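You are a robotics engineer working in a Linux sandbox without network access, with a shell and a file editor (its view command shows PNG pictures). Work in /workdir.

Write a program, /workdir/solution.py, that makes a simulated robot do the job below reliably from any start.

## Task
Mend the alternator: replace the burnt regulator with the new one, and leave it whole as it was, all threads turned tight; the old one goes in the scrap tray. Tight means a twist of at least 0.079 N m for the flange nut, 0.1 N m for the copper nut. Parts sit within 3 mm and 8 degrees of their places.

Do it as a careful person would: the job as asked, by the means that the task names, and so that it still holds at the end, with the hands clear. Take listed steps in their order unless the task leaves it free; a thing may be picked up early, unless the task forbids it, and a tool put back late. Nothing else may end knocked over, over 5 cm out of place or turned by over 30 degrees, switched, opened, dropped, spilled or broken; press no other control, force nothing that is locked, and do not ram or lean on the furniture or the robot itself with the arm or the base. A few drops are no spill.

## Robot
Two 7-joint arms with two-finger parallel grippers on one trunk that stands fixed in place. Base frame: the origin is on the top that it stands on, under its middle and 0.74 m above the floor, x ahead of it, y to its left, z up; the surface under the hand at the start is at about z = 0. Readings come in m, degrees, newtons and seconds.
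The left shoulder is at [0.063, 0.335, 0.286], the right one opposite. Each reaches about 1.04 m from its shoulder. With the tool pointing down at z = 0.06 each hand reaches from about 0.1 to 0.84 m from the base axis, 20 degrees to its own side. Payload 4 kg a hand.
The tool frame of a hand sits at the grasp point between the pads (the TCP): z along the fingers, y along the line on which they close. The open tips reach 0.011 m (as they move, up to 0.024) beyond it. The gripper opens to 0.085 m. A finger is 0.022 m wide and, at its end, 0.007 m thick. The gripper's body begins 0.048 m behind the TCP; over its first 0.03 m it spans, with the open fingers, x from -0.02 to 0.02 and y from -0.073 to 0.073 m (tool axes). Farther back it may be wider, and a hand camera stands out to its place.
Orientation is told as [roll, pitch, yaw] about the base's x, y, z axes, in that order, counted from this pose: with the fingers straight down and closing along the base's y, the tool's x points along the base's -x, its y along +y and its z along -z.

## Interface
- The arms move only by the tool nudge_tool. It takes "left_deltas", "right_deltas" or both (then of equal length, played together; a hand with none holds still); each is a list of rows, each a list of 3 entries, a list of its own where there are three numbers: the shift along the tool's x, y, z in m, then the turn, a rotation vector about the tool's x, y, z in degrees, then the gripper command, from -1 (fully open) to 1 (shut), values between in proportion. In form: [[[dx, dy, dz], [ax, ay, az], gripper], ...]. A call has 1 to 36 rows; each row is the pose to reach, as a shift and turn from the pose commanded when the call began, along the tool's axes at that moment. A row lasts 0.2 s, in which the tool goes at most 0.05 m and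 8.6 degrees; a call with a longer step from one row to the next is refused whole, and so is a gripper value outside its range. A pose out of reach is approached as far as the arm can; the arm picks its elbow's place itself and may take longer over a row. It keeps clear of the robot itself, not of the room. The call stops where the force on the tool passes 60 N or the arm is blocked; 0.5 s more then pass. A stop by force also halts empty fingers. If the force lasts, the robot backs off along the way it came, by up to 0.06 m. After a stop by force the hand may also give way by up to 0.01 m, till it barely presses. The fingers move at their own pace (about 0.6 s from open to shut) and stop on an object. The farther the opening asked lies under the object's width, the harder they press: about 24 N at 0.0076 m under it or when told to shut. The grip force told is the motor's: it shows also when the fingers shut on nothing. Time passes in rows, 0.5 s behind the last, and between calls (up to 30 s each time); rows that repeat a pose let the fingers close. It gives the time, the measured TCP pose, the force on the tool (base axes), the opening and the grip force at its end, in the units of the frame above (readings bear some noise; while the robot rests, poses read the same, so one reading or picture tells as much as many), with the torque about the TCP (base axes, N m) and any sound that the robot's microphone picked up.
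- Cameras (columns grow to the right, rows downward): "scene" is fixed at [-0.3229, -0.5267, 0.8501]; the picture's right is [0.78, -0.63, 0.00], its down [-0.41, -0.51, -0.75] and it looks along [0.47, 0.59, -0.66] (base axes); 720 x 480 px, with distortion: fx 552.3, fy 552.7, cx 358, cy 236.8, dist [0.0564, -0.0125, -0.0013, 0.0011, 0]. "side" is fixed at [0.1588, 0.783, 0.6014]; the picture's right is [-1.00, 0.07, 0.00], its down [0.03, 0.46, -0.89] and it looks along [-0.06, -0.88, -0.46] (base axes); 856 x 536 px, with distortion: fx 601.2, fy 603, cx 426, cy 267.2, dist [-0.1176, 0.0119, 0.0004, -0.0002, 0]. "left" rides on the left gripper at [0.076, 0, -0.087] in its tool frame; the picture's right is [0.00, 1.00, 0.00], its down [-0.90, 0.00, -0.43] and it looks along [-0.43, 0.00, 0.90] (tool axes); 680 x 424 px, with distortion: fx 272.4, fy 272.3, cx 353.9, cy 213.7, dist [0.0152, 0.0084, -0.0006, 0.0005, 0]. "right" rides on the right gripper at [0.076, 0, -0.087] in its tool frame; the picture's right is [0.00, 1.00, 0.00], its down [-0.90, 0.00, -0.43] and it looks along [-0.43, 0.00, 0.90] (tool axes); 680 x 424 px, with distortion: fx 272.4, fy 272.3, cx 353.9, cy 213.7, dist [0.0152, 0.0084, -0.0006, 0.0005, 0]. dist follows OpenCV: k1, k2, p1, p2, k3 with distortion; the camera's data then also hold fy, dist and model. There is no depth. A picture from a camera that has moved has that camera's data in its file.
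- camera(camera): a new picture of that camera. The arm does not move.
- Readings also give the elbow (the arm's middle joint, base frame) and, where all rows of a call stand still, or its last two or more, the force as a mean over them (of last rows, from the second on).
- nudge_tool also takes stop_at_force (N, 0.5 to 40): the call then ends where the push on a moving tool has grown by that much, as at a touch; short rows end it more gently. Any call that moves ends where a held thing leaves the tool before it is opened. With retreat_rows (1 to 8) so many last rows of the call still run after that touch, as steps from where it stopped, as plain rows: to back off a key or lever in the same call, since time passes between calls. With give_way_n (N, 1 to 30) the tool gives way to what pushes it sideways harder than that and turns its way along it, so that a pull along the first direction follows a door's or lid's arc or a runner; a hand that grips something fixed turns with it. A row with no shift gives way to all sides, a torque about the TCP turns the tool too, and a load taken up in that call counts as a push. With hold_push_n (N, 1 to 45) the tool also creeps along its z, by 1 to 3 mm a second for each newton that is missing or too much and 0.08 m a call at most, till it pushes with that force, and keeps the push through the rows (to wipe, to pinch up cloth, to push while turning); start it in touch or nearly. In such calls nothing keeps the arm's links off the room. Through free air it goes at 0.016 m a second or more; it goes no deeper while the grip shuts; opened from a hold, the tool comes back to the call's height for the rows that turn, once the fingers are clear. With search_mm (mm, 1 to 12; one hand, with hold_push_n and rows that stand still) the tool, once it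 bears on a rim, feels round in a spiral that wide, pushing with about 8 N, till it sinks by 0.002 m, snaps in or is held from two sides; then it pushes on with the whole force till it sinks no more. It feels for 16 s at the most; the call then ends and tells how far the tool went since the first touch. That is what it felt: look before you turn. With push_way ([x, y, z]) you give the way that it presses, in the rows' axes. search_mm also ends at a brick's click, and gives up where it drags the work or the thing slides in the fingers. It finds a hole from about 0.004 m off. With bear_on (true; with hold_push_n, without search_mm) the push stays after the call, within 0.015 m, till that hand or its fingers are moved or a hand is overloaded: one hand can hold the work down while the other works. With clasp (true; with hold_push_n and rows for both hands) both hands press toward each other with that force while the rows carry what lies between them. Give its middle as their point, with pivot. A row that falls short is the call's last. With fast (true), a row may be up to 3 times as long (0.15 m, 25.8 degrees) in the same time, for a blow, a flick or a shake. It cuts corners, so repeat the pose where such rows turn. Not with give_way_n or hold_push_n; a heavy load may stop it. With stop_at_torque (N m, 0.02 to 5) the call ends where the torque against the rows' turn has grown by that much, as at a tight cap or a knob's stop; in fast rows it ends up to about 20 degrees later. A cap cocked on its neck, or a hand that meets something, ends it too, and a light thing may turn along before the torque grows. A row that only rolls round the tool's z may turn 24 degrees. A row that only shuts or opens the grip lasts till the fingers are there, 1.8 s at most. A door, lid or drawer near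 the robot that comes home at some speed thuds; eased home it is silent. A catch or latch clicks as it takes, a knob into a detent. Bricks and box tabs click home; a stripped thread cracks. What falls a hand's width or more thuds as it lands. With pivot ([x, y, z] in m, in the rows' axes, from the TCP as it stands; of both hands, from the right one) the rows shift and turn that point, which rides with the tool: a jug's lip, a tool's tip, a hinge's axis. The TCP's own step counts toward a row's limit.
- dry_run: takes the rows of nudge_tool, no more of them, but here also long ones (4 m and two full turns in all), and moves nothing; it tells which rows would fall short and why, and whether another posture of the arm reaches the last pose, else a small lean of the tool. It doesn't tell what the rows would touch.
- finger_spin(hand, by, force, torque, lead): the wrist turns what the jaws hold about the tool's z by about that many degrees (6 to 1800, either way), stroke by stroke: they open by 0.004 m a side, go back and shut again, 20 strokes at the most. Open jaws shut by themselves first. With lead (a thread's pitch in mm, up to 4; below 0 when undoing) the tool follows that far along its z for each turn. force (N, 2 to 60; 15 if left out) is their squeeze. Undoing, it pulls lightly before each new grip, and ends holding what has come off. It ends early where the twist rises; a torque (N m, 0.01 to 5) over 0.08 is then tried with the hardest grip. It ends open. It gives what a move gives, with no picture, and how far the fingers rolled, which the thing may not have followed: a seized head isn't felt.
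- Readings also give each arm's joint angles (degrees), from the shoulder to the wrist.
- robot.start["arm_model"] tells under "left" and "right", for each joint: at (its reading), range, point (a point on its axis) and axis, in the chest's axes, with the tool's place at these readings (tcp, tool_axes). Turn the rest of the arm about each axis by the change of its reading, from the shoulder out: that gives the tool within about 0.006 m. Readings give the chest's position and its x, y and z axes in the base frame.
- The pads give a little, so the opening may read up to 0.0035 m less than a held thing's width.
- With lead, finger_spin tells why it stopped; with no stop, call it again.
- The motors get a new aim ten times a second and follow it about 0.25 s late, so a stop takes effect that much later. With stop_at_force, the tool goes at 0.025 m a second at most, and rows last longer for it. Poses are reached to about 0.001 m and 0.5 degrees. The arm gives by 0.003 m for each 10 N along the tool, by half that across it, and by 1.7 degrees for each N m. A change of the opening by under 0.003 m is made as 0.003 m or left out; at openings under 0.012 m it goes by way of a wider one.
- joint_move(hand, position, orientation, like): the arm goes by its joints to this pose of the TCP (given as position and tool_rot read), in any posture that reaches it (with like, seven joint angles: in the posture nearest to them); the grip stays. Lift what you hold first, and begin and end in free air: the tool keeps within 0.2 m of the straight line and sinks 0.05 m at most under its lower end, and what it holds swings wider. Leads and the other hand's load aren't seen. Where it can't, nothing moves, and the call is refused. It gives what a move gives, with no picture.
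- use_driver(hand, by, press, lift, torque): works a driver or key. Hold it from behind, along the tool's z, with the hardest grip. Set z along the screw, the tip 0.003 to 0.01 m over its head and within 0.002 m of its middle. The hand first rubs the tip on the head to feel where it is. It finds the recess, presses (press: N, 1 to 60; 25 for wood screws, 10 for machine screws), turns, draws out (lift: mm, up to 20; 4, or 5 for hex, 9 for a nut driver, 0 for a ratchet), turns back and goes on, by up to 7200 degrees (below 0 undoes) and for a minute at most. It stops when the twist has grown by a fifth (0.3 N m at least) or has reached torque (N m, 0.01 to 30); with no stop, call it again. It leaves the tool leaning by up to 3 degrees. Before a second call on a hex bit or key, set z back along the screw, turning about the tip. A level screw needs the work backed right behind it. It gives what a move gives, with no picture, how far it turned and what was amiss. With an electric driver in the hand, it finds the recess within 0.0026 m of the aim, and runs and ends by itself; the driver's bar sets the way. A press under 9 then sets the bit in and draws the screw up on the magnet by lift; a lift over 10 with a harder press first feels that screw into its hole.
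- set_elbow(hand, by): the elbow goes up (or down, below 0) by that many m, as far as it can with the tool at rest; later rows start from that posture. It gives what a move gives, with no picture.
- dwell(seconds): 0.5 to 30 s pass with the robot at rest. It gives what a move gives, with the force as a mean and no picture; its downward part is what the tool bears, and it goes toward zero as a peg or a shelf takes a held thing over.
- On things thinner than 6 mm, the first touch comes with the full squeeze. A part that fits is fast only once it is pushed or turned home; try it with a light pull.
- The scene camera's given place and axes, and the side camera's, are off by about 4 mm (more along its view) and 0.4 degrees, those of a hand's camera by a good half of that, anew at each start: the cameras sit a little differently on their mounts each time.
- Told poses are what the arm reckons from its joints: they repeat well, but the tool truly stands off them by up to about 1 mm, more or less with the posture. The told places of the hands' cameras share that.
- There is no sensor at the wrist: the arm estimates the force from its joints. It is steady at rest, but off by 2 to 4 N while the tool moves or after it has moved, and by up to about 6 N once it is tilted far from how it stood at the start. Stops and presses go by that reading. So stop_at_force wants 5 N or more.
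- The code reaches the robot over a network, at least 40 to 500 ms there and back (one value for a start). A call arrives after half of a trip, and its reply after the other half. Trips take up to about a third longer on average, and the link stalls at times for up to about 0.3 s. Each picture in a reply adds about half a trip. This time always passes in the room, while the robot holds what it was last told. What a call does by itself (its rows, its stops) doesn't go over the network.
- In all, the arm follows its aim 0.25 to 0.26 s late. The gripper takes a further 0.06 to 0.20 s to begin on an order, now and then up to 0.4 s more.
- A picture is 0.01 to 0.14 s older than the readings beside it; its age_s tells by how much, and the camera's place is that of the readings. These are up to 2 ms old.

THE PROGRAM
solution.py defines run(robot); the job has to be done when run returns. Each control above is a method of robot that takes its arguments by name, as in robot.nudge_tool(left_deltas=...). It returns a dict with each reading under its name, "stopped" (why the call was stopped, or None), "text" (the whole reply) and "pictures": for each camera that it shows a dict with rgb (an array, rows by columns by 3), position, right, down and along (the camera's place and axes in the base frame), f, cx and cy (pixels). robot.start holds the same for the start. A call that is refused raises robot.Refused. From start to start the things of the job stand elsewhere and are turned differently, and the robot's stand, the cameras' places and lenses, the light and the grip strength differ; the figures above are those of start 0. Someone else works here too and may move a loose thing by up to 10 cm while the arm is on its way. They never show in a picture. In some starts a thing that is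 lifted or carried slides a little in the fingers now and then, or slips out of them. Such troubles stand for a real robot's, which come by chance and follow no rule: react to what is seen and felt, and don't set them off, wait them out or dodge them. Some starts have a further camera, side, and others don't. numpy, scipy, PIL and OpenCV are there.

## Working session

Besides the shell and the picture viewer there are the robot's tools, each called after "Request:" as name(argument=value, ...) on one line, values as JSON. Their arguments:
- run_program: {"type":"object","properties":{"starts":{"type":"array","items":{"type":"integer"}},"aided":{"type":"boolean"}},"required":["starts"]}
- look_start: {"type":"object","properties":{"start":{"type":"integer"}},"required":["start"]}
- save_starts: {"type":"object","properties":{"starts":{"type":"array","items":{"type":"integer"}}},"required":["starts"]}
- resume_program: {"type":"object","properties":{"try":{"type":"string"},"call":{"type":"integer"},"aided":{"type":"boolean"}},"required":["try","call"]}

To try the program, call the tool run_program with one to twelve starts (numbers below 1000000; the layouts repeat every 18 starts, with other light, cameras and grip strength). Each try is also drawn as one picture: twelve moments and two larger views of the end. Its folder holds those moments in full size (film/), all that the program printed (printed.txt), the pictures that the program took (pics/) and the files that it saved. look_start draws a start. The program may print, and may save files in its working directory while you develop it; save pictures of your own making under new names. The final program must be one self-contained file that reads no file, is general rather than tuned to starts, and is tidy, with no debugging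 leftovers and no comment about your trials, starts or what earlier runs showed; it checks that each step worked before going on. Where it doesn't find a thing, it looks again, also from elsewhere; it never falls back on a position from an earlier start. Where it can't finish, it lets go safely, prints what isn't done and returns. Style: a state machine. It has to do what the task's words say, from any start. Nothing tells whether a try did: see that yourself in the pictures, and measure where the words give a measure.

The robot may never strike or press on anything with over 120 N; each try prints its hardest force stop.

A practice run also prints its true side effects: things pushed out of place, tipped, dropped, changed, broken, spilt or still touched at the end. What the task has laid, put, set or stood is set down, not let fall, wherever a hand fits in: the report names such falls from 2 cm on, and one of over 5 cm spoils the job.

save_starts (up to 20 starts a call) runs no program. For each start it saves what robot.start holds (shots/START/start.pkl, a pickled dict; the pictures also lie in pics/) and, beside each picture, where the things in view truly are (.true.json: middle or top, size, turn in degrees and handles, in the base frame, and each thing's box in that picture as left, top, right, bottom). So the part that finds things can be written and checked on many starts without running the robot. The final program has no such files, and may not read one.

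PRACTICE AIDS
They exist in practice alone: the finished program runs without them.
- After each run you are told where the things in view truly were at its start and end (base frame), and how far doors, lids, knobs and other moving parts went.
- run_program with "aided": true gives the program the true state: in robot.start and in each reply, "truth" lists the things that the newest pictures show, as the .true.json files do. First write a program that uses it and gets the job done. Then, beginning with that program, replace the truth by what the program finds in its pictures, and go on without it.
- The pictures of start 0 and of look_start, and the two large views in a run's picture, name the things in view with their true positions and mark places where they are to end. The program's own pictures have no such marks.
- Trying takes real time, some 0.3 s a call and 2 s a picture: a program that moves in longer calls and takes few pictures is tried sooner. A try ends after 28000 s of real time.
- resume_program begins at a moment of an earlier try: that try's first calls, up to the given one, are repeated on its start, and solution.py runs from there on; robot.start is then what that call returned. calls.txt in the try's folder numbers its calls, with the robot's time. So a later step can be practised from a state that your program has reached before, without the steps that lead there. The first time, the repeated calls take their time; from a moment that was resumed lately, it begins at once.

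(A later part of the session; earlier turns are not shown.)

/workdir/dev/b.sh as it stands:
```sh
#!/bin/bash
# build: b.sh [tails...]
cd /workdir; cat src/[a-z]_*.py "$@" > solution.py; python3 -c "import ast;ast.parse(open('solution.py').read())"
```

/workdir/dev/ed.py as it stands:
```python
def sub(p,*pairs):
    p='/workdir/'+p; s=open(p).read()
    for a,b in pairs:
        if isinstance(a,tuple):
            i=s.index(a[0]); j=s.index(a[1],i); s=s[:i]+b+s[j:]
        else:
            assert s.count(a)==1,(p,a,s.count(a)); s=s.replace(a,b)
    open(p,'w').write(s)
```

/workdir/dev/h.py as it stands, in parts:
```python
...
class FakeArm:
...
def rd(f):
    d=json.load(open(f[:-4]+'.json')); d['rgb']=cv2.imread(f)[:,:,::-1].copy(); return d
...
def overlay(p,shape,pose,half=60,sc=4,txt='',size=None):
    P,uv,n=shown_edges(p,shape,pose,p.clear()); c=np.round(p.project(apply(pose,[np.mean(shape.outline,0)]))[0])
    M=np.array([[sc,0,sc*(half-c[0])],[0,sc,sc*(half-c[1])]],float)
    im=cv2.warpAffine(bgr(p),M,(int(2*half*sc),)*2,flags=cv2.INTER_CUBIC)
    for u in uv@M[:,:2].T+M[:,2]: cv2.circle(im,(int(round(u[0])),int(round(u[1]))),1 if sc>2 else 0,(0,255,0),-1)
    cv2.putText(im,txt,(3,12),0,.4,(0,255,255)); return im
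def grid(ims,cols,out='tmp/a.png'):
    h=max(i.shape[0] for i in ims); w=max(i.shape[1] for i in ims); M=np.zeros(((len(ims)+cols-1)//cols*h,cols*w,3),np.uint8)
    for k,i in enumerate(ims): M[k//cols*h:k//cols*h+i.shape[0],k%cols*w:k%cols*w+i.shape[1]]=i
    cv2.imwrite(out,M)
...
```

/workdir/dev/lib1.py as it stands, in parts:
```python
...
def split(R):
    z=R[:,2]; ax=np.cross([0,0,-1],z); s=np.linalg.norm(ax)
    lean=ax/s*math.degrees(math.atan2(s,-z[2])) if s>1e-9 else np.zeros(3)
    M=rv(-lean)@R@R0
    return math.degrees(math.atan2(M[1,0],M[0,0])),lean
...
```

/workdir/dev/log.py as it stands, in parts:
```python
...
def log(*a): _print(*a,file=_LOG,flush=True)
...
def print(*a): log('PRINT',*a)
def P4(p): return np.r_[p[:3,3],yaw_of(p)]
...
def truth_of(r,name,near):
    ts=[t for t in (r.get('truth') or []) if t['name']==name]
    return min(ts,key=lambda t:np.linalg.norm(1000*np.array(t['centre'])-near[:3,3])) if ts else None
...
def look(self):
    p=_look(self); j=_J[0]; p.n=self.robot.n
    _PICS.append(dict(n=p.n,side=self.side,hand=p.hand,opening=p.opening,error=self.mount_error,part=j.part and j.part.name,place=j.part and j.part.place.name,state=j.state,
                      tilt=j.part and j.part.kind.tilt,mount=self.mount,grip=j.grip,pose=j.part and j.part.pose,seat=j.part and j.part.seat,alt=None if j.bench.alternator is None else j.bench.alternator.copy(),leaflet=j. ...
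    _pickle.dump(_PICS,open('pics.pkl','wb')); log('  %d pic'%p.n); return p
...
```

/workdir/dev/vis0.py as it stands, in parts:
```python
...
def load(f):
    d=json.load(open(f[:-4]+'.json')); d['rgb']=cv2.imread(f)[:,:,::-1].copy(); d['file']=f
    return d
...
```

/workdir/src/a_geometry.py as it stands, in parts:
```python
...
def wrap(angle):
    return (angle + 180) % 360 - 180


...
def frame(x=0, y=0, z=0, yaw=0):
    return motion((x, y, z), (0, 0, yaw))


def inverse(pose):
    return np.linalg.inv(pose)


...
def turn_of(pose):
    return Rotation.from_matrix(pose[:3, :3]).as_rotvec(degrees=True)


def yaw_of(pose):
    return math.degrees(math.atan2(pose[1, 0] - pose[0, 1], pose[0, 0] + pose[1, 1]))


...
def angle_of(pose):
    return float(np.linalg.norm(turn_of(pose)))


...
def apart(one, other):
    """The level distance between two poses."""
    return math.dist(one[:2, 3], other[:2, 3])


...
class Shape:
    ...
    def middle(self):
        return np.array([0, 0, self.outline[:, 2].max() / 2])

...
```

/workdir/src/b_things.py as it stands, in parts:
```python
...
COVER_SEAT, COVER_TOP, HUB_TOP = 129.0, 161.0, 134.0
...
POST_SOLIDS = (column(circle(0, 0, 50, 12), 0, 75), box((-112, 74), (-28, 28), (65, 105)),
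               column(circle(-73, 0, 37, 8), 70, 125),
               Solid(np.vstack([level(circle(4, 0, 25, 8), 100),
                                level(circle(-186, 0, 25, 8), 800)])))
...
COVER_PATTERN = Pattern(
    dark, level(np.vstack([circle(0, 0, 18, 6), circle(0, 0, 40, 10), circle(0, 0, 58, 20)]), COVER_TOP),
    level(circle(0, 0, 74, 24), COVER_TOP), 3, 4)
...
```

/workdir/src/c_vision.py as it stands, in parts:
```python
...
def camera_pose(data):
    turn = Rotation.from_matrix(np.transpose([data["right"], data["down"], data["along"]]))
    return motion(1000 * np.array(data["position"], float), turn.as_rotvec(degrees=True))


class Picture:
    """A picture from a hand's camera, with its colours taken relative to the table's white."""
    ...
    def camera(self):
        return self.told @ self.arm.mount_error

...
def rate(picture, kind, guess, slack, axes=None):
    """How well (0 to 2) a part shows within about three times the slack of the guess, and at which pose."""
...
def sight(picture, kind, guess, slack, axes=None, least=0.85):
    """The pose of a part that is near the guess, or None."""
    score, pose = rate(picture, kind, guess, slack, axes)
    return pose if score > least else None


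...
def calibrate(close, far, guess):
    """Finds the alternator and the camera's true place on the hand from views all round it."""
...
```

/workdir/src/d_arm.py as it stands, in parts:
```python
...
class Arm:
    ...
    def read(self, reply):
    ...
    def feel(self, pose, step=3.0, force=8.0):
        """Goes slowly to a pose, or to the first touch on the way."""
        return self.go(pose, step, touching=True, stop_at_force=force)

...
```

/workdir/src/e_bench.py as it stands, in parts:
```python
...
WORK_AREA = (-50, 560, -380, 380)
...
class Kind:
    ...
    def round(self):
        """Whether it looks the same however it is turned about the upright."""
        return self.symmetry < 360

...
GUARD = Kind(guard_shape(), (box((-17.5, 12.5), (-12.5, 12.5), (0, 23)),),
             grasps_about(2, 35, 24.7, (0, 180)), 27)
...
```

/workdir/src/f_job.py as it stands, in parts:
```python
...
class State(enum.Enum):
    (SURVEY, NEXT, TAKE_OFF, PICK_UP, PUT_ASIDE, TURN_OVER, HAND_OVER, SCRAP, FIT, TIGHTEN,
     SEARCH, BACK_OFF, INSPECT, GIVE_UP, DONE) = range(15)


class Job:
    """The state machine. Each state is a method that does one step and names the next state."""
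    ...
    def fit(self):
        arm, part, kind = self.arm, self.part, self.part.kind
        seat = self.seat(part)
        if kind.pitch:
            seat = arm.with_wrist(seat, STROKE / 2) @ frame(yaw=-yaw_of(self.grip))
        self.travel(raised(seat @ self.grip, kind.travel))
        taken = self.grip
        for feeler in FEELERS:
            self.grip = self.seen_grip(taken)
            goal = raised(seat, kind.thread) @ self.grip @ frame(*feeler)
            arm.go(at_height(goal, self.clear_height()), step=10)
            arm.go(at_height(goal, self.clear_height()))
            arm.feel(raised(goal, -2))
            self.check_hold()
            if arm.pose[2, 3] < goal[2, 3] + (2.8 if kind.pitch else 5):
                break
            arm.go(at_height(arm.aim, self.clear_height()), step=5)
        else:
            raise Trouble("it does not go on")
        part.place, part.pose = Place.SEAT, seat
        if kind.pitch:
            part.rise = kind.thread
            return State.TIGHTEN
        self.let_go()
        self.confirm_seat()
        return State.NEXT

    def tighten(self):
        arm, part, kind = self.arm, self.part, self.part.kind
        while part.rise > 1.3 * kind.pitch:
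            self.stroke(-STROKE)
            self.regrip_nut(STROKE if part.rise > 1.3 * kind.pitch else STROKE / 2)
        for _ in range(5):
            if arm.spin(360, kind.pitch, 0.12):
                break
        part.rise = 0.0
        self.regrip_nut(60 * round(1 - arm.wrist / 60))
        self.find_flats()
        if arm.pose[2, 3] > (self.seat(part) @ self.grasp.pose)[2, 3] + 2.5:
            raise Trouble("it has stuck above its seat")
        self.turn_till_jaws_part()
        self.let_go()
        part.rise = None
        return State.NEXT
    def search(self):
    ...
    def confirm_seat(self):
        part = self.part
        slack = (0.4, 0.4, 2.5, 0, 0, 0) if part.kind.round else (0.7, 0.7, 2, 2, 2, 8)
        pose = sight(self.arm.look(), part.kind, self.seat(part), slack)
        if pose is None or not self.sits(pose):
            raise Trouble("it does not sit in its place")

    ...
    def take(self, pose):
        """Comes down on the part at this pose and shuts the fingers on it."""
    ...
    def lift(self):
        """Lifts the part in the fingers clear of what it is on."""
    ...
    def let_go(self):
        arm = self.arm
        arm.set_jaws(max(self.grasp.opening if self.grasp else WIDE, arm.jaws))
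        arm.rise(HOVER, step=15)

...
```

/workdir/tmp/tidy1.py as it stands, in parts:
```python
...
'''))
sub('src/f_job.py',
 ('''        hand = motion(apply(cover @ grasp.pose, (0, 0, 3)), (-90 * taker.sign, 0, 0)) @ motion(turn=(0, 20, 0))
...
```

Request:
run_program(starts=[167,168,169,170,171,172,173,174,175,176,177,178])

```text
start 167: the program ran to its end; ended at 1111 s after 412 calls; force stops 0; side effects: none; picture: runs/054_start167/film.png
truly, at the start (base frame, m): new regulator middle [0.068, -0.133, 0.012], turned -111.0 degrees; alternator cover middle [0.2, 0.02, 0.153], turned -90.0 degrees; insulating bush middle [0.235, 0.05, 0.167], turned -90.0 degrees; flange nut middle [0.174, 0.06, 0.165], turned -90.0 degrees; flange nut middle [0.174, -0.02, 0.165], turned -90.0 degrees; copper nut middle [0.235, 0.05, 0.177], turned -90.0 degrees; burnt regulator middle [0.167, 0.02, 0.146], turned -90.0 degrees; scrap top [0.22, -0.194, 0.004], turned -73.0 degrees; bearing cap middle [0.435, -0.31, 0.01], turned -92.0 degrees; alternator leaflet middle [0.47, 0.062, 0.133], turned -99.0 degrees; scrap tray middle [0.22, -0.194, 0.015], turned -73.0 degrees
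truly, at the end (base frame, m): new regulator middle [0.168, 0.02, 0.146], turned -90.0 degrees; slip ring guard middle [0.199, 0.02, 0.146], turned -91.0 degrees; alternator cover middle [0.2, 0.019, 0.153], turned -90.0 degrees; insulating bush middle [0.235, 0.05, 0.167], turned -76.0 degrees; flange nut middle [0.174, 0.06, 0.165], turned 169.0 degrees; flange nut middle [0.174, -0.02, 0.165], turned 163.0 degrees; copper nut middle [0.235, 0.05, 0.177], turned -131.0 degrees; burnt regulator middle [0.22, -0.195, 0.016], turned -163.0 degrees; scrap top [0.22, -0.194, 0.004], turned -73.0 degrees; clear lid middle [0.24, -0.545, 0.032], turned -90.0 degrees; camshaft middle [0.268, 0.695, 0.041], turned 0.0 degrees; grey relay middle [0.105, -0.55, 0.026], turned -90.0 degrees; black relay middle [0.105, -0.61, 0.026], turned -90.0 degrees; camshaft rest middle [0.323, 0.695, 0.02], turned 0.0 degrees
new regulator: it is not where it was
The alternator is mended.

start 168: the program ran to its end; ended at 961 s after 374 calls; force stops 0; side effects: none; picture: runs/054_start168/film.png
truly, at the start (base frame, m): new regulator middle [0.085, -0.112, 0.012], turned -59.0 degrees; alternator cover middle [0.2, 0.02, 0.153], turned -90.0 degrees; insulating bush middle [0.235, 0.05, 0.167], turned -90.0 degrees; flange nut middle [0.174, 0.06, 0.165], turned -90.0 degrees; flange nut middle [0.174, -0.02, 0.165], turned -90.0 degrees; copper nut middle [0.235, 0.05, 0.177], turned -90.0 degrees; burnt regulator middle [0.167, 0.02, 0.146], turned -90.0 degrees; scrap top [0.23, -0.198, 0.004], turned -89.0 degrees; alternator leaflet middle [0.452, 0.077, 0.133], turned -99.0 degrees; scrap tray middle [0.23, -0.198, 0.015], turned -89.0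 degrees
truly, at the end (base frame, m): new regulator middle [0.167, 0.021, 0.146], turned -90.0 degrees; slip ring guard middle [0.197, 0.021, 0.146], turned -95.0 degrees; alternator cover middle [0.2, 0.021, 0.153], turned -90.0 degrees; insulating bush middle [0.235, 0.051, 0.167], turned -89.0 degrees; flange nut middle [0.174, 0.06, 0.165], turned 175.0 degrees; flange nut middle [0.174, -0.02, 0.165], turned -73.0 degrees; copper nut middle [0.235, 0.05, 0.177], turned 116.0 degrees; burnt regulator middle [0.227, -0.191, 0.016], turned -177.0 degrees; scrap top [0.23, -0.198, 0.004], turned -89.0 degrees; clear lid middle [0.24, -0.545, 0.032], turned -90.0 degrees; camshaft middle [0.268, 0.695, 0.041], turned 0.0 degrees; grey relay middle [0.105, -0.55, 0.026], turned -90.0 degrees; black relay middle [0.105, -0.61, 0.026], turned -90.0 degrees; camshaft rest middle [0.323, 0.695, 0.02], turned 0.0 degrees
The alternator is mended.

start 169: the program ran to its end; ended at 1046 s after 371 calls; force stops 0; side effects: none; picture: runs/054_start169/film.png
truly, at the start (base frame, m): new regulator middle [0.034, -0.196, 0.012], turned -38.0 degrees; slip ring guard middle [0.198, 0.12, 0.146], turned -90.0 degrees; alternator cover middle [0.2, 0.12, 0.153], turned -90.0 degrees; insulating bush middle [0.235, 0.15, 0.167], turned -90.0 degrees; flange nut middle [0.174, 0.16, 0.165], turned -90.0 degrees; flange nut middle [0.174, 0.08, 0.165], turned -90.0 degrees; copper nut middle [0.235, 0.15, 0.177], turned -90.0 degrees; burnt regulator middle [0.167, 0.12, 0.146], turned -90.0 degrees; scrap top [0.197, -0.115, 0.004], turned -116.0 degrees; alternator leaflet middle [0.443, 0.087, 0.133], turned -97.0 degrees
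truly, at the end (base frame, m): new regulator middle [0.167, 0.12, 0.146], turned -90.0 degrees; slip ring guard middle [0.197, 0.12, 0.146], turned -89.0 degrees; alternator cover middle [0.2, 0.12, 0.153], turned -90.0 degrees; insulating bush middle [0.235, 0.15, 0.167], turned -90.0 degrees; flange nut middle [0.174, 0.16, 0.165], turned 124.0 degrees; flange nut middle [0.174, 0.08, 0.165], turned 174.0 degrees; copper nut middle [0.235, 0.15, 0.177], turned 128.0 degrees; burnt regulator middle [0.197, -0.113, 0.016], turned -148.0 degrees; scrap top [0.197, -0.115, 0.004], turned -116.0 degrees; clear lid middle [0.24, -0.445, 0.032], turned -90.0 degrees; fuse board leaflet middle [0.474, -0.7, 0.133], turned -90.0 degrees; black relay middle [0.105, -0.51, 0.026], turned -90.0 degrees; grey relay middle [0.105, -0.45, 0.026], turned -90.0 degrees
The alternator is mended.

start 170: the program ran to its end; ended at 1041 s after 384 calls; force stops 0; side effects: none; picture: runs/054_start170/film.png
truly, at the start (base frame, m): new regulator middle [0.141, -0.024, 0.012], turned 104.0 degrees; alternator cover middle [0.2, 0.12, 0.153], turned -90.0 degrees; insulating bush middle [0.235, 0.15, 0.167], turned -90.0 degrees; flange nut middle [0.174, 0.16, 0.165], turned -90.0 degrees; flange nut middle [0.174, 0.08, 0.165], turned -90.0 degrees; copper nut middle [0.235, 0.15, 0.177], turned -90.0 degrees; burnt regulator middle [0.167, 0.12, 0.146], turned -90.0 degrees; scrap top [0.277, -0.13, 0.004], turned -77.0 degrees; alternator leaflet middle [0.49, 0.134, 0.133], turned -90.0 degrees
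truly, at the end (base frame, m): new regulator middle [0.167, 0.12, 0.146], turned -90.0 degrees; slip ring guard middle [0.198, 0.12, 0.146], turned -89.0 degrees; alternator cover middle [0.201, 0.12, 0.153], turned -90.0 degrees; insulating bush middle [0.235, 0.15, 0.167], turned -90.0 degrees; flange nut middle [0.174, 0.16, 0.165], turned 119.0 degrees; flange nut middle [0.174, 0.08, 0.165], turned 168.0 degrees; copper nut middle [0.235, 0.15, 0.177], turned 121.0 degrees; burnt regulator middle [0.274, -0.118, 0.016], turned -164.0 degrees; scrap top [0.277, -0.13, 0.004], turned -77.0 degrees; clear lid middle [0.24, -0.445, 0.032], turned -90.0 degrees; fuse board leaflet middle [0.474, -0.7, 0.133], turned -90.0 degrees; black relay middle [0.105, -0.51, 0.026], turned -90.0 degrees; grey relay middle [0.105, -0.45, 0.026], turned -90.0 degrees
The alternator is mended.

start 171: the program ran to its end; ended at 1022 s after 372 calls; force stops 0; side effects: none; picture: runs/054_start171/film.png
truly, at the start (base frame, m): new regulator middle [0.002, -0.124, 0.012], turned -96.0 degrees; alternator cover middle [0.15, 0.07, 0.153], turned -90.0 degrees; insulating bush middle [0.185, 0.1, 0.167], turned -90.0 degrees; flange nut middle [0.124, 0.11, 0.165], turned -90.0 degrees; flange nut middle [0.124, 0.03, 0.165], turned -90.0 degrees; copper nut middle [0.185, 0.1, 0.177], turned -90.0 degrees; burnt regulator middle [0.117, 0.07, 0.146], turned -90.0 degrees; scrap top [0.142, -0.148, 0.004], turned -73.0 degrees; alternator leaflet middle [0.383, 0.103, 0.133], turned -101.0 degrees; bearing cap middle [0.385, -0.26, 0.01], turned -92.0 degrees; scrap tray middle [0.142, -0.148, 0.015], turned -73.0 degrees
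truly, at the end (base frame, m): new regulator middle [0.117, 0.07, 0.146], turned -90.0 degrees; alternator cover middle [0.15, 0.07, 0.153], turned -90.0 degrees; insulating bush middle [0.184, 0.1, 0.167], turned -90.0 degrees; flange nut middle [0.124, 0.11, 0.165], turned 141.0 degrees; flange nut middle [0.124, 0.03, 0.165], turned 133.0 degrees; copper nut middle [0.185, 0.1, 0.177], turned 165.0 degrees; burnt regulator middle [0.137, -0.139, 0.016], turned -162.0 degrees; scrap top [0.142, -0.148, 0.004], turned -73.0 degrees; clear lid middle [0.19, -0.495, 0.032], turned -90.0 degrees; fuse board leaflet middle [0.424, -0.75, 0.133], turned -90.0 degrees; camshaft middle [0.218, 0.745, 0.041], turned 0.0 degrees
The alternator is mended.

start 172: the program ran to its end; ended at 1133 s after 427 calls; force stops 0; side effects: none; picture: runs/054_start172/film.png
truly, at the start (base frame, m): new regulator middle [0.063, -0.105, 0.012], turned 20.0 degrees; alternator cover middle [0.2, 0.12, 0.153], turned -90.0 degrees; insulating bush middle [0.235, 0.15, 0.167], turned -90.0 degrees; flange nut middle [0.174, 0.16, 0.165], turned -90.0 degrees; flange nut middle [0.174, 0.08, 0.165], turned -90.0 degrees; copper nut middle [0.235, 0.15, 0.177], turned -90.0 degrees; burnt regulator middle [0.167, 0.12, 0.146], turned -90.0 degrees; scrap top [0.219, -0.135, 0.004], turned -96.0 degrees; alternator leaflet middle [0.436, 0.085, 0.133], turned -83.0 degrees
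truly, at the end (base frame, m): new regulator middle [0.167, 0.12, 0.146], turned -90.0 degrees; alternator cover middle [0.201, 0.12, 0.153], turned -90.0 degrees; insulating bush middle [0.235, 0.15, 0.167], turned -89.0 degrees; flange nut middle [0.174, 0.16, 0.165], turned 120.0 degrees; flange nut middle [0.174, 0.08, 0.165], turned 168.0 degrees; copper nut middle [0.235, 0.15, 0.177], turned 123.0 degrees; burnt regulator middle [0.221, -0.135, 0.016], turned 174.0 degrees; scrap top [0.219, -0.135, 0.004], turned -96.0 degrees; clear lid middle [0.24, -0.445, 0.032], turned -90.0 degrees; fuse board leaflet middle [0.474, -0.7, 0.133], turned -90.0 degrees; black relay middle [0.105, -0.51, 0.026], turned -90.0 degrees; grey relay middle [0.105, -0.45, 0.026], turned -90.0 degrees
new regulator: it is not where it was
The alternator is mended.

start 173: the program ran to its end; ended at 1071 s after 376 calls; force stops 0; side effects: none; picture: runs/054_start173/film.png
truly, at the start (base frame, m): new regulator middle [0.057, -0.185, 0.012], turned 74.0 degrees; alternator cover middle [0.2, 0.12, 0.153], turned -90.0 degrees; insulating bush middle [0.235, 0.15, 0.167], turned -90.0 degrees; flange nut middle [0.174, 0.16, 0.165], turned -90.0 degrees; flange nut middle [0.174, 0.08, 0.165], turned -90.0 degrees; copper nut middle [0.235, 0.15, 0.177], turned -90.0 degrees; burnt regulator middle [0.167, 0.12, 0.146], turned -90.0 degrees; scrap top [0.186, -0.11, 0.004], turned -90.0 degrees; alternator leaflet middle [0.459, 0.136, 0.133], turned -82.0 degrees; bearing cap middle [0.435, -0.21, 0.01], turned -92.0 degrees; scrap tray middle [0.186, -0.11, 0.015], turned -90.0 degrees
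truly, at the end (base frame, m): new regulator middle [0.167, 0.12, 0.146], turned -90.0 degrees; alternator cover middle [0.201, 0.119, 0.153], turned -90.0 degrees; insulating bush middle [0.235, 0.15, 0.167], turned -90.0 degrees; flange nut middle [0.174, 0.16, 0.165], turned 120.0 degrees; flange nut middle [0.174, 0.08, 0.165], turned 168.0 degrees; copper nut middle [0.235, 0.15, 0.177], turned 121.0 degrees; burnt regulator middle [0.185, -0.108, 0.016], turned -180.0 degrees; scrap top [0.186, -0.11, 0.004], turned -90.0 degrees; clear lid middle [0.24, -0.445, 0.032], turned -90.0 degrees; fuse board leaflet middle [0.474, -0.7, 0.133], turned -90.0 degrees; black relay middle [0.105, -0.51, 0.026], turned -90.0 degrees; grey relay middle [0.105, -0.45, 0.026], turned -90.0 degrees
The alternator is mended.

start 174: the program ran to its end; ended at 1057 s after 452 calls; force stops 0; side effects: none; picture: runs/054_start174/film.png
truly, at the start (base frame, m): new regulator middle [0.044, -0.183, 0.012], turned 3.0 degrees; alternator cover middle [0.2, 0.02, 0.153], turned -90.0 degrees; insulating bush middle [0.235, 0.05, 0.167], turned -90.0 degrees; flange nut middle [0.174, 0.06, 0.165], turned -90.0 degrees; flange nut middle [0.174, -0.02, 0.165], turned -90.0 degrees; copper nut middle [0.235, 0.05, 0.177], turned -90.0 degrees; burnt regulator middle [0.167, 0.02, 0.146], turned -90.0 degrees; scrap top [0.193, -0.18, 0.004], turned -93.0 degrees; alternator leaflet middle [0.418, -0.02, 0.133], turned -92.0 degrees; scrap tray middle [0.193, -0.18, 0.015], turned -93.0 degrees
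truly, at the end (base frame, m): new regulator middle [0.167, 0.02, 0.146], turned -90.0 degrees; slip ring guard middle [0.198, 0.019, 0.146], turned -89.0 degrees; alternator cover middle [0.2, 0.02, 0.153], turned -91.0 degrees; insulating bush middle [0.234, 0.05, 0.167], turned -96.0 degrees; flange nut middle [0.174, 0.06, 0.165], turned 168.0 degrees; flange nut middle [0.174, -0.02, 0.165], turned 162.0 degrees; copper nut middle [0.235, 0.05, 0.177], turned 109.0 degrees; burnt regulator middle [0.191, -0.179, 0.016], turned 176.0 degrees; scrap top [0.193, -0.181, 0.004], turned -93.0 degrees; clear lid middle [0.24, -0.545, 0.032], turned -90.0 degrees; camshaft middle [0.268, 0.695, 0.041], turned 0.0 degrees; grey relay middle [0.105, -0.55, 0.026], turned -90.0 degrees; black relay middle [0.105, -0.61, 0.026], turned -90.0 degrees; camshaft rest middle [0.323, 0.695, 0.02], turned 0.0 degrees
The alternator is mended.

start 175: the program ran to its end; ended at 960 s after 365 calls; force stops 0; side effects: none; picture: runs/054_start175/film.png
truly, at the start (base frame, m): new regulator middle [0.11, -0.121, 0.012], turned -138.0 degrees; alternator cover middle [0.2, 0.07, 0.153], turned -90.0 degrees; insulating bush middle [0.235, 0.1, 0.167], turned -90.0 degrees; flange nut middle [0.174, 0.11, 0.165], turned -90.0 degrees; flange nut middle [0.174, 0.03, 0.165], turned -90.0 degrees; copper nut middle [0.235, 0.1, 0.177], turned -90.0 degrees; burnt regulator middle [0.167, 0.07, 0.146], turned -90.0 degrees; scrap top [0.289, -0.16, 0.004], turned -92.0 degrees; alternator leaflet middle [0.491, 0.019, 0.133], turned -86.0 degrees
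truly, at the end (base frame, m): new regulator middle [0.167, 0.07, 0.146], turned -90.0 degrees; slip ring guard middle [0.199, 0.07, 0.146], turned -90.0 degrees; alternator cover middle [0.201, 0.07, 0.153], turned -90.0 degrees; insulating bush middle [0.235, 0.1, 0.167], turned -90.0 degrees; flange nut middle [0.174, 0.11, 0.165], turned 178.0 degrees; flange nut middle [0.174, 0.03, 0.165], turned 171.0 degrees; copper nut middle [0.235, 0.1, 0.177], turned 121.0 degrees; burnt regulator middle [0.29, -0.155, 0.016], turned -178.0 degrees; scrap top [0.289, -0.16, 0.004], turned -92.0 degrees; clear lid middle [0.24, -0.495, 0.032], turned -90.0 degrees; grey relay middle [0.105, -0.5, 0.026], turned -90.0 degrees; black relay middle [0.105, -0.56, 0.026], turned -90.0 degrees; fuse board leaflet middle [0.474, -0.75, 0.133], turned -90.0 degrees
The alternator is mended.

start 176: the program ran to its end; ended at 981 s after 367 calls; force stops 0; side effects: none; picture: runs/054_start176/film.png
truly, at the start (base frame, m): new regulator middle [0.101, -0.202, 0.012], turned -121.0 degrees; alternator cover middle [0.15, 0.12, 0.153], turned -90.0 degrees; insulating bush middle [0.185, 0.15, 0.167], turned -90.0 degrees; flange nut middle [0.124, 0.16, 0.165], turned -90.0 degrees; flange nut middle [0.124, 0.08, 0.165], turned -90.0 degrees; copper nut middle [0.185, 0.15, 0.177], turned -90.0 degrees; burnt regulator middle [0.117, 0.12, 0.146], turned -90.0 degrees; scrap top [0.189, -0.06, 0.004], turned -4.0 degrees; alternator leaflet middle [0.46, 0.119, 0.133], turned -85.0 degrees; bearing cap middle [0.385, -0.21, 0.01], turned -92.0 degrees
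truly, at the end (base frame, m): new regulator middle [0.117, 0.12, 0.146], turned -90.0 degrees; slip ring guard middle [0.148, 0.12, 0.146], turned -90.0 degrees; alternator cover middle [0.151, 0.12, 0.153], turned -90.0 degrees; insulating bush middle [0.185, 0.15, 0.167], turned -89.0 degrees; flange nut middle [0.124, 0.16, 0.165], turned 165.0 degrees; flange nut middle [0.124, 0.08, 0.165], turned 156.0 degrees; copper nut middle [0.185, 0.15, 0.177], turned 110.0 degrees; burnt regulator middle [0.185, -0.055, 0.016], turned -170.0 degrees; scrap top [0.189, -0.06, 0.004], turned -4.0 degrees; fuse board leaflet middle [0.424, -0.7, 0.133], turned -90.0 degrees; clear lid middle [0.19, -0.445, 0.032], turned -90.0 degrees
The alternator is mended.

start 177: the program ran to its end; ended at 1073 s after 398 calls; force stops 0; side effects: none; picture: runs/054_start177/film.png
truly, at the start (base frame, m): new regulator middle [0.084, -0.097, 0.012], turned -74.0 degrees; alternator cover middle [0.2, 0.12, 0.153], turned -90.0 degrees; insulating bush middle [0.235, 0.15, 0.167], turned -90.0 degrees; flange nut middle [0.174, 0.16, 0.165], turned -90.0 degrees; flange nut middle [0.174, 0.08, 0.165], turned -90.0 degrees; copper nut middle [0.235, 0.15, 0.177], turned -90.0 degrees; burnt regulator middle [0.167, 0.12, 0.146], turned -90.0 degrees; scrap top [0.234, -0.102, 0.004], turned -125.0 degrees; bearing cap middle [0.435, -0.21, 0.01], turned -92.0 degrees; alternator leaflet middle [0.453, 0.245, 0.133], turned -88.0 degrees
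truly, at the end (base frame, m): new regulator middle [0.167, 0.12, 0.146], turned -90.0 degrees; alternator cover middle [0.2, 0.12, 0.153], turned -90.0 degrees; insulating bush middle [0.235, 0.15, 0.167], turned -90.0 degrees; flange nut middle [0.174, 0.16, 0.165], turned 122.0 degrees; flange nut middle [0.174, 0.08, 0.165], turned 172.0 degrees; copper nut middle [0.235, 0.15, 0.177], turned 125.0 degrees; burnt regulator middle [0.231, -0.097, 0.016], turned -159.0 degrees; scrap top [0.234, -0.102, 0.004], turned -125.0 degrees; clear lid middle [0.24, -0.445, 0.032], turned -90.0 degrees; fuse board leaflet middle [0.474, -0.7, 0.133], turned -90.0 degrees; black relay middle [0.105, -0.51, 0.026], turned -90.0 degrees; grey relay middle [0.105, -0.45, 0.026], turned -90.0 degrees
The alternator is mended.

start 178: the program ran to its end; ended at 1159 s after 386 calls; force stops 0; side effects: none; picture: runs/054_start178/film.png
truly, at the start (base frame, m): new regulator middle [0.252, 0.059, 0.012], turned 74.0 degrees; slip ring guard middle [0.148, 0.07, 0.146], turned -90.0 degrees; alternator cover middle [0.15, 0.07, 0.153], turned -90.0 degrees; insulating bush middle [0.185, 0.1, 0.167], turned -90.0 degrees; flange nut middle [0.124, 0.11, 0.165], turned -90.0 degrees; flange nut middle [0.124, 0.03, 0.165], turned -90.0 degrees; copper nut middle [0.185, 0.1, 0.177], turned -90.0 degrees; burnt regulator middle [0.117, 0.07, 0.146], turned -90.0 degrees; scrap top [0.206, -0.132, 0.004], turned -105.0 degrees; alternator leaflet middle [0.439, 0.004, 0.133], turned -88.0 degrees; bearing cap middle [0.385, -0.26, 0.01], turned -92.0 degrees
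truly, at the end (base frame, m): new regulator middle [0.118, 0.07, 0.146], turned -90.0 degrees; slip ring guard middle [0.15, 0.07, 0.146], turned -89.0 degrees; alternator cover middle [0.151, 0.07, 0.153], turned -90.0 degrees; insulating bush middle [0.185, 0.1, 0.167], turned -91.0 degrees; flange nut middle [0.124, 0.11, 0.165], turned 158.0 degrees; flange nut middle [0.124, 0.03, 0.165], turned 152.0 degrees; copper nut middle [0.185, 0.1, 0.177], turned 162.0 degrees; burnt regulator middle [0.203, -0.132, 0.016], turned 168.0 degrees; scrap top [0.206, -0.132, 0.004], turned -105.0 degrees; clear lid middle [0.19, -0.495, 0.032], turned -90.0 degrees; fuse board leaflet middle [0.424, -0.75, 0.133], turned -90.0 degrees
The alternator is mended.
```

```bash
cd /workdir; cat > dev/pl.py <<'EOF'
import glob,os,sys,json
R='runs/'+sys.argv[1]
calls=[l.split() for l in open(R+'/calls.txt')]
cams=[(int(c[0]),c[1]) for c in calls if c[3]=='camera']
pics=sorted(os.path.basename(p) for p in glob.glob(R+'/pics/*.png') if not os.path.basename(p).startswith('000'))
for p,c in zip(pics,cams):
    d=json.load(open(R+'/pics/'+p[:-4]+'.json'))
    print(f'{p[:3]}{p[4]}={c[0]}@{c[1]}',[round(1000*v) for v in d['position']],end='; ')
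EOF
python3 dev/pl.py 054_start178; echo; cat runs/054_start178/pics/$(ls runs/054_start178/pics | grep json | tail -1); cat dev/at.py | head -40; cat dev/h.py | head -30
```

```text
008l=6@12.7 [329, 94, 468]; 011l=9@17.5 [304, -282, 467]; 015l=12@21.3 [120, -302, 468]; 019l=15@25.9 [169, 24, 468]; 023l=18@33.5 [170, 11, 357]; 027l=21@39.7 [190, 114, 307]; 031l=24@45.7 [171, 10, 308]; 035l=27@51.7 [91, 79, 307]; 077l=57@177.8 [252, 137, 307]; 084l=63@189.2 [345, 145, 160]; 097l=74@209.1 [304, -87, 158]; 135l=104@345.9 [190, 147, 293]; 141l=110@358.9 [72, -158, 158]; 176l=140@472.3 [190, 67, 293]; 182l=146@484.7 [40, -173, 160]; 194l=157@507.9 [395, 339, 188]; 206l=168@530.1 [67, -222, 167]; 215l=176@547.2 [212, -148, 287]; 221l=182@557.4 [191, -195, 161]; 224l=185@563.0 [353, 30, 158]; 236l=196@583.6 [240, -178, 158]; 239l=199@591.8 [194, -340, 157]; 242l=202@594.9 [193, -335, 157]; 251l=210@609.8 [181, 70, 292]; 257l=216@620.7 [180, 69, 291]; 260l=219@626.7 [67, -222, 167]; 268l=227@640.5 [230, 69, 283]; 275l=233@650.7 [229, 71, 300]; 278l=236@655.7 [393, 336, 189]; 286l=244@669.5 [172, -4, 338]; 293l=250@682.1 [169, -2, 320]; 296l=253@686.9 [38, -172, 159]; 304l=261@701.7 [181, 80, 293]; 337l=291@827.1 [71, -158, 158]; 345l=299@842.8 [176, 164, 293]; 378l=329@986.8 [303, -88, 158]; 386l=337@999.2 [223, 34, 307]; 392l=343@1009.0 [223, 34, 318]; 395l=346@1013.6 [346, 143, 159]; 404l=354@1027.4 [225, 164, 308]; 436l=384@1152.2 [210, -148, 288]; 
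{"position": [0.2095, -0.148, 0.2875], "right": [-0.953, -0.303, 0.0015], "down": [-0.2731, 0.861, 0.4291], "along": [-0.1313, 0.4084, -0.9033], "f": 272.4, "cx": 353.9, "cy": 213.7, "fy": 272.3, "dist": [0.0152, 0.0084, -0.0006, 0.0005, 0], "model": "radial", "age_s": 0.04}__name__='x'; exec(open('/workdir/dev/lost.py').read()); exec(open('/workdir/dev/room.py').read())
def job_at(run,n):
    run='runs/'+run; D=pickle.load(open(run+'/pics.pkl','rb')); fs=sorted(f for f in glob.glob(run+'/pics/*.png') if not os.path.basename(f).startswith('000')); fs.sort(key=lambda f:int(os.path.basename(f).split('_')[0]))
    for d,f in zip(D,fs): d['file']=f
    a=FakeArm(); a.mount=D[0]['mount']; a.mount_error=D[9]['error']
    P=[pic(f,a,d['hand'],d['opening']) for d,f in zip(D[:4],fs)]
    j=Job(R()); j.arm=j.left; b=j.bench; d=[d for d in D if d['n']<=n][-1]; b.alternator,b.leaflet,b.tray=d['alt'],d['leaflet'],D[9]['tray']
    b.wall,j.ws=search(P,WALL_PATTERN,(450,800,-5,5),POST_SOLIDS)
    m=re.search(r'^SURVEY \[.*?\] \[.*?\] \[.*?\] \[(.*?)\]',open(run+'/log.txt').read(),re.M); j.new.pose=frame(*map(float,m[1].split())); j.new.place=Place.LOOSE
    b.bare=bare_table(P,b.CELLS,b.landmarks()); b.tray=d['tray']
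    for body in b.lying(): b.bare|=body.gap(b.CELLS)<8
    b.kept_free=[COVER.bodies[0].moved(j.parking(j.cover,COVER.grasps[0]))]
    for e in D:
        if e['n']>n or not e['part']: continue
        p=next(p for p in b.parts if p.name==e['part'] and np.allclose(p.seat,e['seat'])); j.part=p
        if p is j.cover: b.kept_free=[]
        if e['pose'] is not None: p.pose=e['pose']; p.place=Place[e['place']]; p.kind=next(k for k in p.rests if k.tilt==e['tilt'])
    j.D=D; return j
def diag(j,pose,kind=None):
    p=j.part; p.pose=pose; p.place=Place.LOOSE; p.kind=kind or p.rests[0]; t=time.time(); w=j.way_to_take()
    if w: h=pose@w[1].pose; print('  way',w[0].side,h[:3,3],'yaw',round(yaw_of(h)),'lean',lean_of(h),'serves',w[1].serves,'room %.1f'%j.bench.room(w[0],h,w[1].opening,j.bench.obstacles(but=p,alternator=not p.on_top)+(j.bench.superstructure() if p.on_top else [])),'%.0fs'%(time.time()-t))
    else: print('  no way %.0fs'%(time.time()-t))
    return w
import json,glob,os,sys,time
for f in sorted(glob.glob('/workdir/src/[a-z]_*.py')): exec(compile(open(f).read(),f,'exec'))
np.set_printoptions(precision=2,suppress=True,linewidth=160)
class FakeArm:
    def __init__(s): s.mount_error=np.eye(4)
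def rd(f):
    d=json.load(open(f[:-4]+'.json')); d['rgb']=cv2.imread(f)[:,:,::-1].copy(); return d
def pic(f,arm,hand,opening):
    arm.pose=hand; arm.opening=opening
    if not hasattr(arm,'mount'): arm.mount=inverse(hand)@camera_pose(rd(f))
    p=Picture(rd(f),arm); p.file=f; return p
def handpose(p,rpy): return motion(1000*np.array(p),Rotation.from_euler('xyz',rpy,degrees=True).as_rotvec(degrees=True))@frame(yaw=180)
def oldpics(run,arm):
    import re
    L=[l for l in open(run+'/log.txt') if ' p=[' in l]; fs=sorted(glob.glob(run+'/pics/*_left.png'))[1:]
    out=[]
    for l,f in zip(L,fs):
        m=re.search(r'p=(\[.*?\]).*rot=(\[.*?\]).* w=(\S+)',l); out.append(pic(f,arm,handpose(eval(m[1]),eval(m[2])),1000*float(m[3])))
    return out
def bgr(p,g=0.8): return (np.clip(p.tone*0.8,0,1)**g*255).astype(np.uint8)[...,::-1].copy()
def overlay(p,shape,pose,half=60,sc=4,txt='',size=None):
    P,uv,n=shown_edges(p,shape,pose,p.clear()); c=np.round(p.project(apply(pose,[np.mean(shape.outline,0)]))[0])
    M=np.array([[sc,0,sc*(half-c[0])],[0,sc,sc*(half-c[1])]],float)
    im=cv2.warpAffine(bgr(p),M,(int(2*half*sc),)*2,flags=cv2.INTER_CUBIC)
    for u in uv@M[:,:2].T+M[:,2]: cv2.circle(im,(int(round(u[0])),int(round(u[1]))),1 if sc>2 else 0,(0,255,0),-1)
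    cv2.putText(im,txt,(3,12),0,.4,(0,255,255)); return im
def grid(ims,cols,out='tmp/a.png'):
    h=max(i.shape[0] for i in ims); w=max(i.shape[1] for i in ims); M=np.zeros(((len(ims)+cols-1)//cols*h,cols*w,3),np.uint8)
    for k,i in enumerate(ims): M[k//cols*h:k//cols*h+i.shape[0],k%cols*w:k%cols*w+i.shape[1]]=i
    cv2.imwrite(out,M)
```

```bash
cd /workdir; cat > dev/gd.py <<'EOF'
exec(open('/workdir/dev/h.py').read())
import pickle
MOUNT=pickle.load(open('runs/051_start158/pics.pkl','rb'))[0]['mount']
ims=[]
for run in sys.argv[1:]:
    fs=sorted(f for f in glob.glob('runs/%s/pics/*_left.png'%run) if not os.path.basename(f).startswith('000'))
    a=FakeArm(); a.mount=MOUNT
    def P(f,w): a.opening=w; return Picture(rd(f),a)
    V=[P(f,85) for f in fs[:8]]
    guess,_=search(V[:4],COVER_PATTERN,WORK_AREA,POST_SOLIDS)
    alt,share=calibrate(V[4:8],[V[0],V[3]],guess)
    seat=alt@frame(z=HUB_TOP)
    hands=[(f,camera_pose(rd(f))@inverse(MOUNT)) for f in fs[8:]]
    c=[k for k,(f,h) in enumerate(hands) if apart(h,seat)<7 and 208<h[2,3]<219]
    for k in c:
        f,h=hands[k]; p=P(f,38.7)
        s,q=rate(p,GUARD,seat,(0.7,0.7,2,2,2,8)); s2,q2=rate(p,GUARD,seat,(2,2,0,0,0,8))
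        m,m2=inverse(seat)@q,inverse(seat)@q2
        f0,h0=hands[k-1]; p0=P(f0,24.7); g=GUARD.grasps[0 if abs(wrap(yaw_of(h0)-yaw_of(seat)))<90 else 1].pose
        pads,exp=p0.hand@frame(z=-18),p0.hand@inverse(g)
        s0,q0=rate(p0,GUARD,exp,(1.5,0.3,1.5,0,4,4),pads); m0=inverse(exp)@q0
        print(run,alt[:2,3],os.path.basename(f)[:3],'held %.2f'%s0,m0[:3,3],turn_of(m0),'hand',(inverse(seat)@h)[:2,3],round(yaw_of(h)),'| %.2f'%s,m[:3,3],'| %.2f'%s2,m2[:2,3],'%.1f'%yaw_of(m2))
        ims+=[overlay(p0,GUARD.shape,q0,45,3.5,run[-3:]),overlay(p,GUARD.shape,seat,45,3.5,run[-3:]+' seat')]
grid(ims,4,'tmp/m.png')
EOF
time python3 dev/gd.py 054_start178 054_start168 054_start167 054_start169 054_start175 054_start170
```

```text
054_start178 [149.69  69.2 ] 275 held 1.02 [0.41 0.03 2.02] [-0.    3.53 -0.53] hand [3.62 0.03] 1 | 1.26 [ 0.57 -0.16 -1.08] | 1.28 [1.89 0.7 ] 1.9
054_start168 [199.96  20.04] 258 held 1.22 [0.41 0.49 0.63] [ 0.    1.55 -1.13] hand [1.61 0.39] -5 | 1.47 [-0.09  0.9   0.7 ] | 1.42 [-0.23  1.1 ] -3.9
054_start167 [200.87  20.49] 304 held 1.36 [-0.38  0.61  0.17] [ 0.    0.12 -5.97] hand [ 3.3  -1.08] 5 | 1.46 [ 0.75 -0.69  0.29] | 1.41 [ 1.08 -0.76] -1.6
054_start169 [199.35 121.07] 253 held 1.28 [2.35 0.5  0.17] [-0.    0.03 -3.83] hand [ 0.05 -1.39] 3 | 1.50 [ 0.   -0.35  1.08] | 1.40 [-0.38 -0.42] 0.9
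054_start175 [201.09  70.9 ] 254 held 1.28 [1.06 0.6  1.7 ] [ 0.    0.98 -4.92] hand [ 2.18 -1.03] 1 | 1.39 [ 0.73 -0.61 -0.65] | 1.39 [ 1.32 -0.54] -0.3
054_start170 [199.55 121.5 ] 272 held 1.35 [ 2.26  0.42 -0.79] [ 0.   -0.21 -3.19] hand [ 0.24 -0.73] 3 | 1.49 [ 0.24 -0.13 -0.53] | 1.50 [ 0.74 -0.16] 1.1
real	0m15.544s
user	0m22.351s
sys	0m1.075s
```

View /workdir/tmp/m.png

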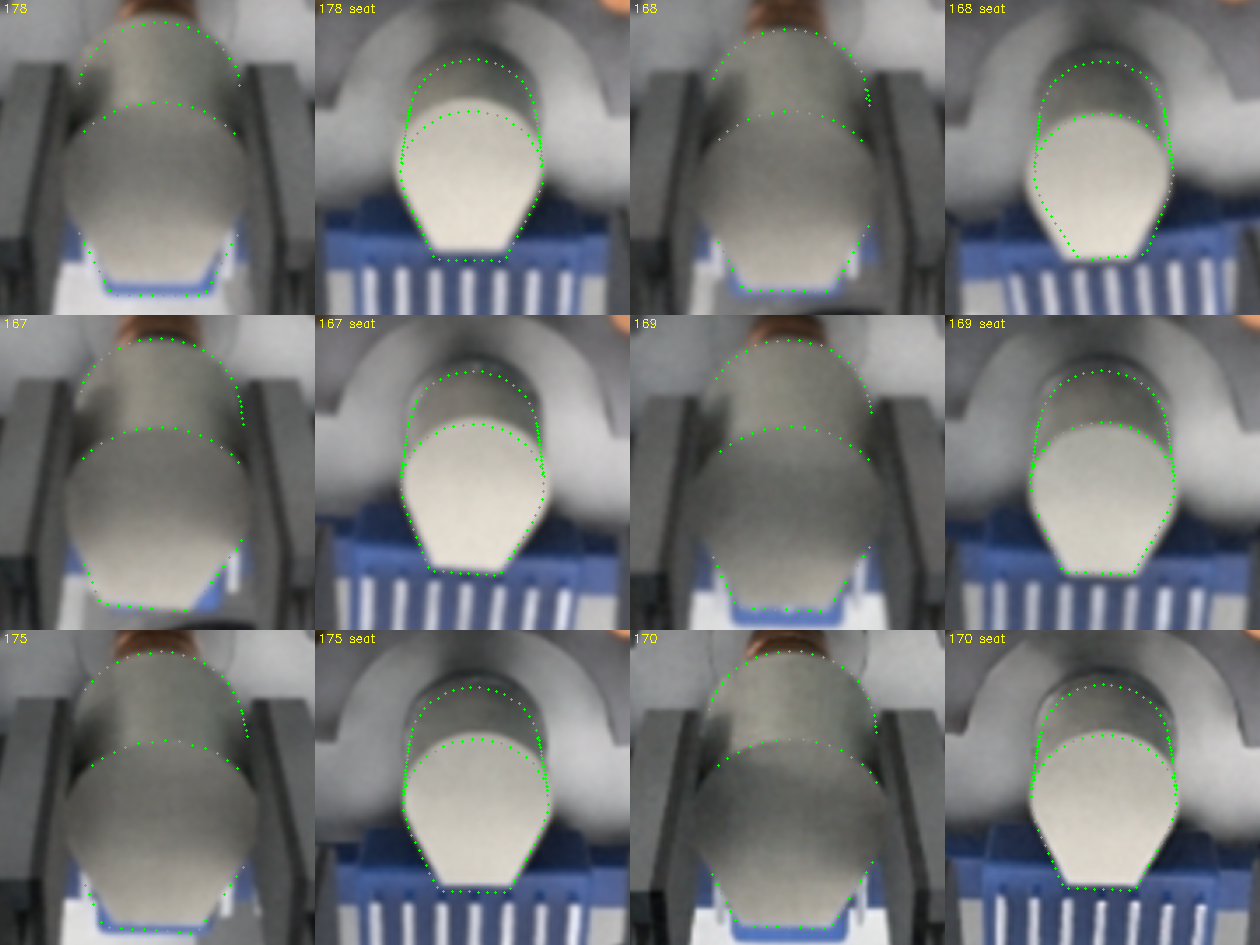

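```bash
cd /workdir; cp -r src bak/src_054; cat > tmp/e.py <<'EOF'
import sys
sys.path.insert(0,'dev')
from ed import sub
sub('src/f_job.py',
 ('''    (SURVEY, NEXT, TAKE_OFF, PICK_UP, PUT_ASIDE, TURN_OVER, HAND_OVER, SCRAP, FIT, TIGHTEN,
     SEARCH, BACK_OFF, INSPECT, GIVE_UP, DONE) = range(15)
''','''    (SURVEY, NEXT, TAKE_OFF, PICK_UP, PUT_ASIDE, TURN_OVER, HAND_OVER, SCRAP, FIT, CENTRE, TIGHTEN,
     SEARCH, BACK_OFF, INSPECT, GIVE_UP, DONE) = range(16)
'''),
 ('''        self.confirm_seat()
        return State.NEXT

''','''        self.confirm_seat()
        return State.CENTRE if kind is GUARD else State.NEXT

    def centre(self):
        """Slides the guard, which has play in its seat, to the middle."""
        arm, seat = self.arm, self.seat(self.part)
        for _ in range(3):
            pose = sight(arm.look(), GUARD, seat, (2, 2, 0, 0, 0, 8))
            if pose is None:
                break
            if apart(pose, seat) < 1.5 and angle_of(inverse(seat) @ pose) < 3.5:
                return State.NEXT
            self.take(pose)
            arm.feel(seat @ inverse(pose) @ arm.aim)
            self.let_go()
        self.confirm_seat()
        return State.NEXT

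'''))
EOF
python3 tmp/e.py; cat > dev/centre.py <<'EOF'


# dev: seat the guard off its place again and again
import random
class CJob(Job):
    rounds=0
    def seen_grip(self,taken):
        g=Job.seen_grip(self,taken)
        if self.part.kind is GUARD:
            e=frame(random.uniform(1,3),0,0,random.uniform(-5,5)); log('NOTE offset',P4(e)); return e@g
        return g
    def centre(self):
        def tr():
            t=truth_of(self.arm.robot.camera(camera='left'),self.part.name,self.seat(self.part)); return t and (t['centre'],t['yaw'],t['tilt'])
        a=tr(); n=self.arm.robot.n; Job.centre(self); n=self.arm.robot.n-n; log('CENTRE',a,'->',tr(),'calls',n)
        self.rounds+=1
        if self.rounds>=6: return State.DONE
        self.take(self.seat(self.part)); self.lift(); return State.FIT
DevJob=CJob
EOF
dev/b.sh dev/log.py dev/centre.py
```

```text
(no output)
```

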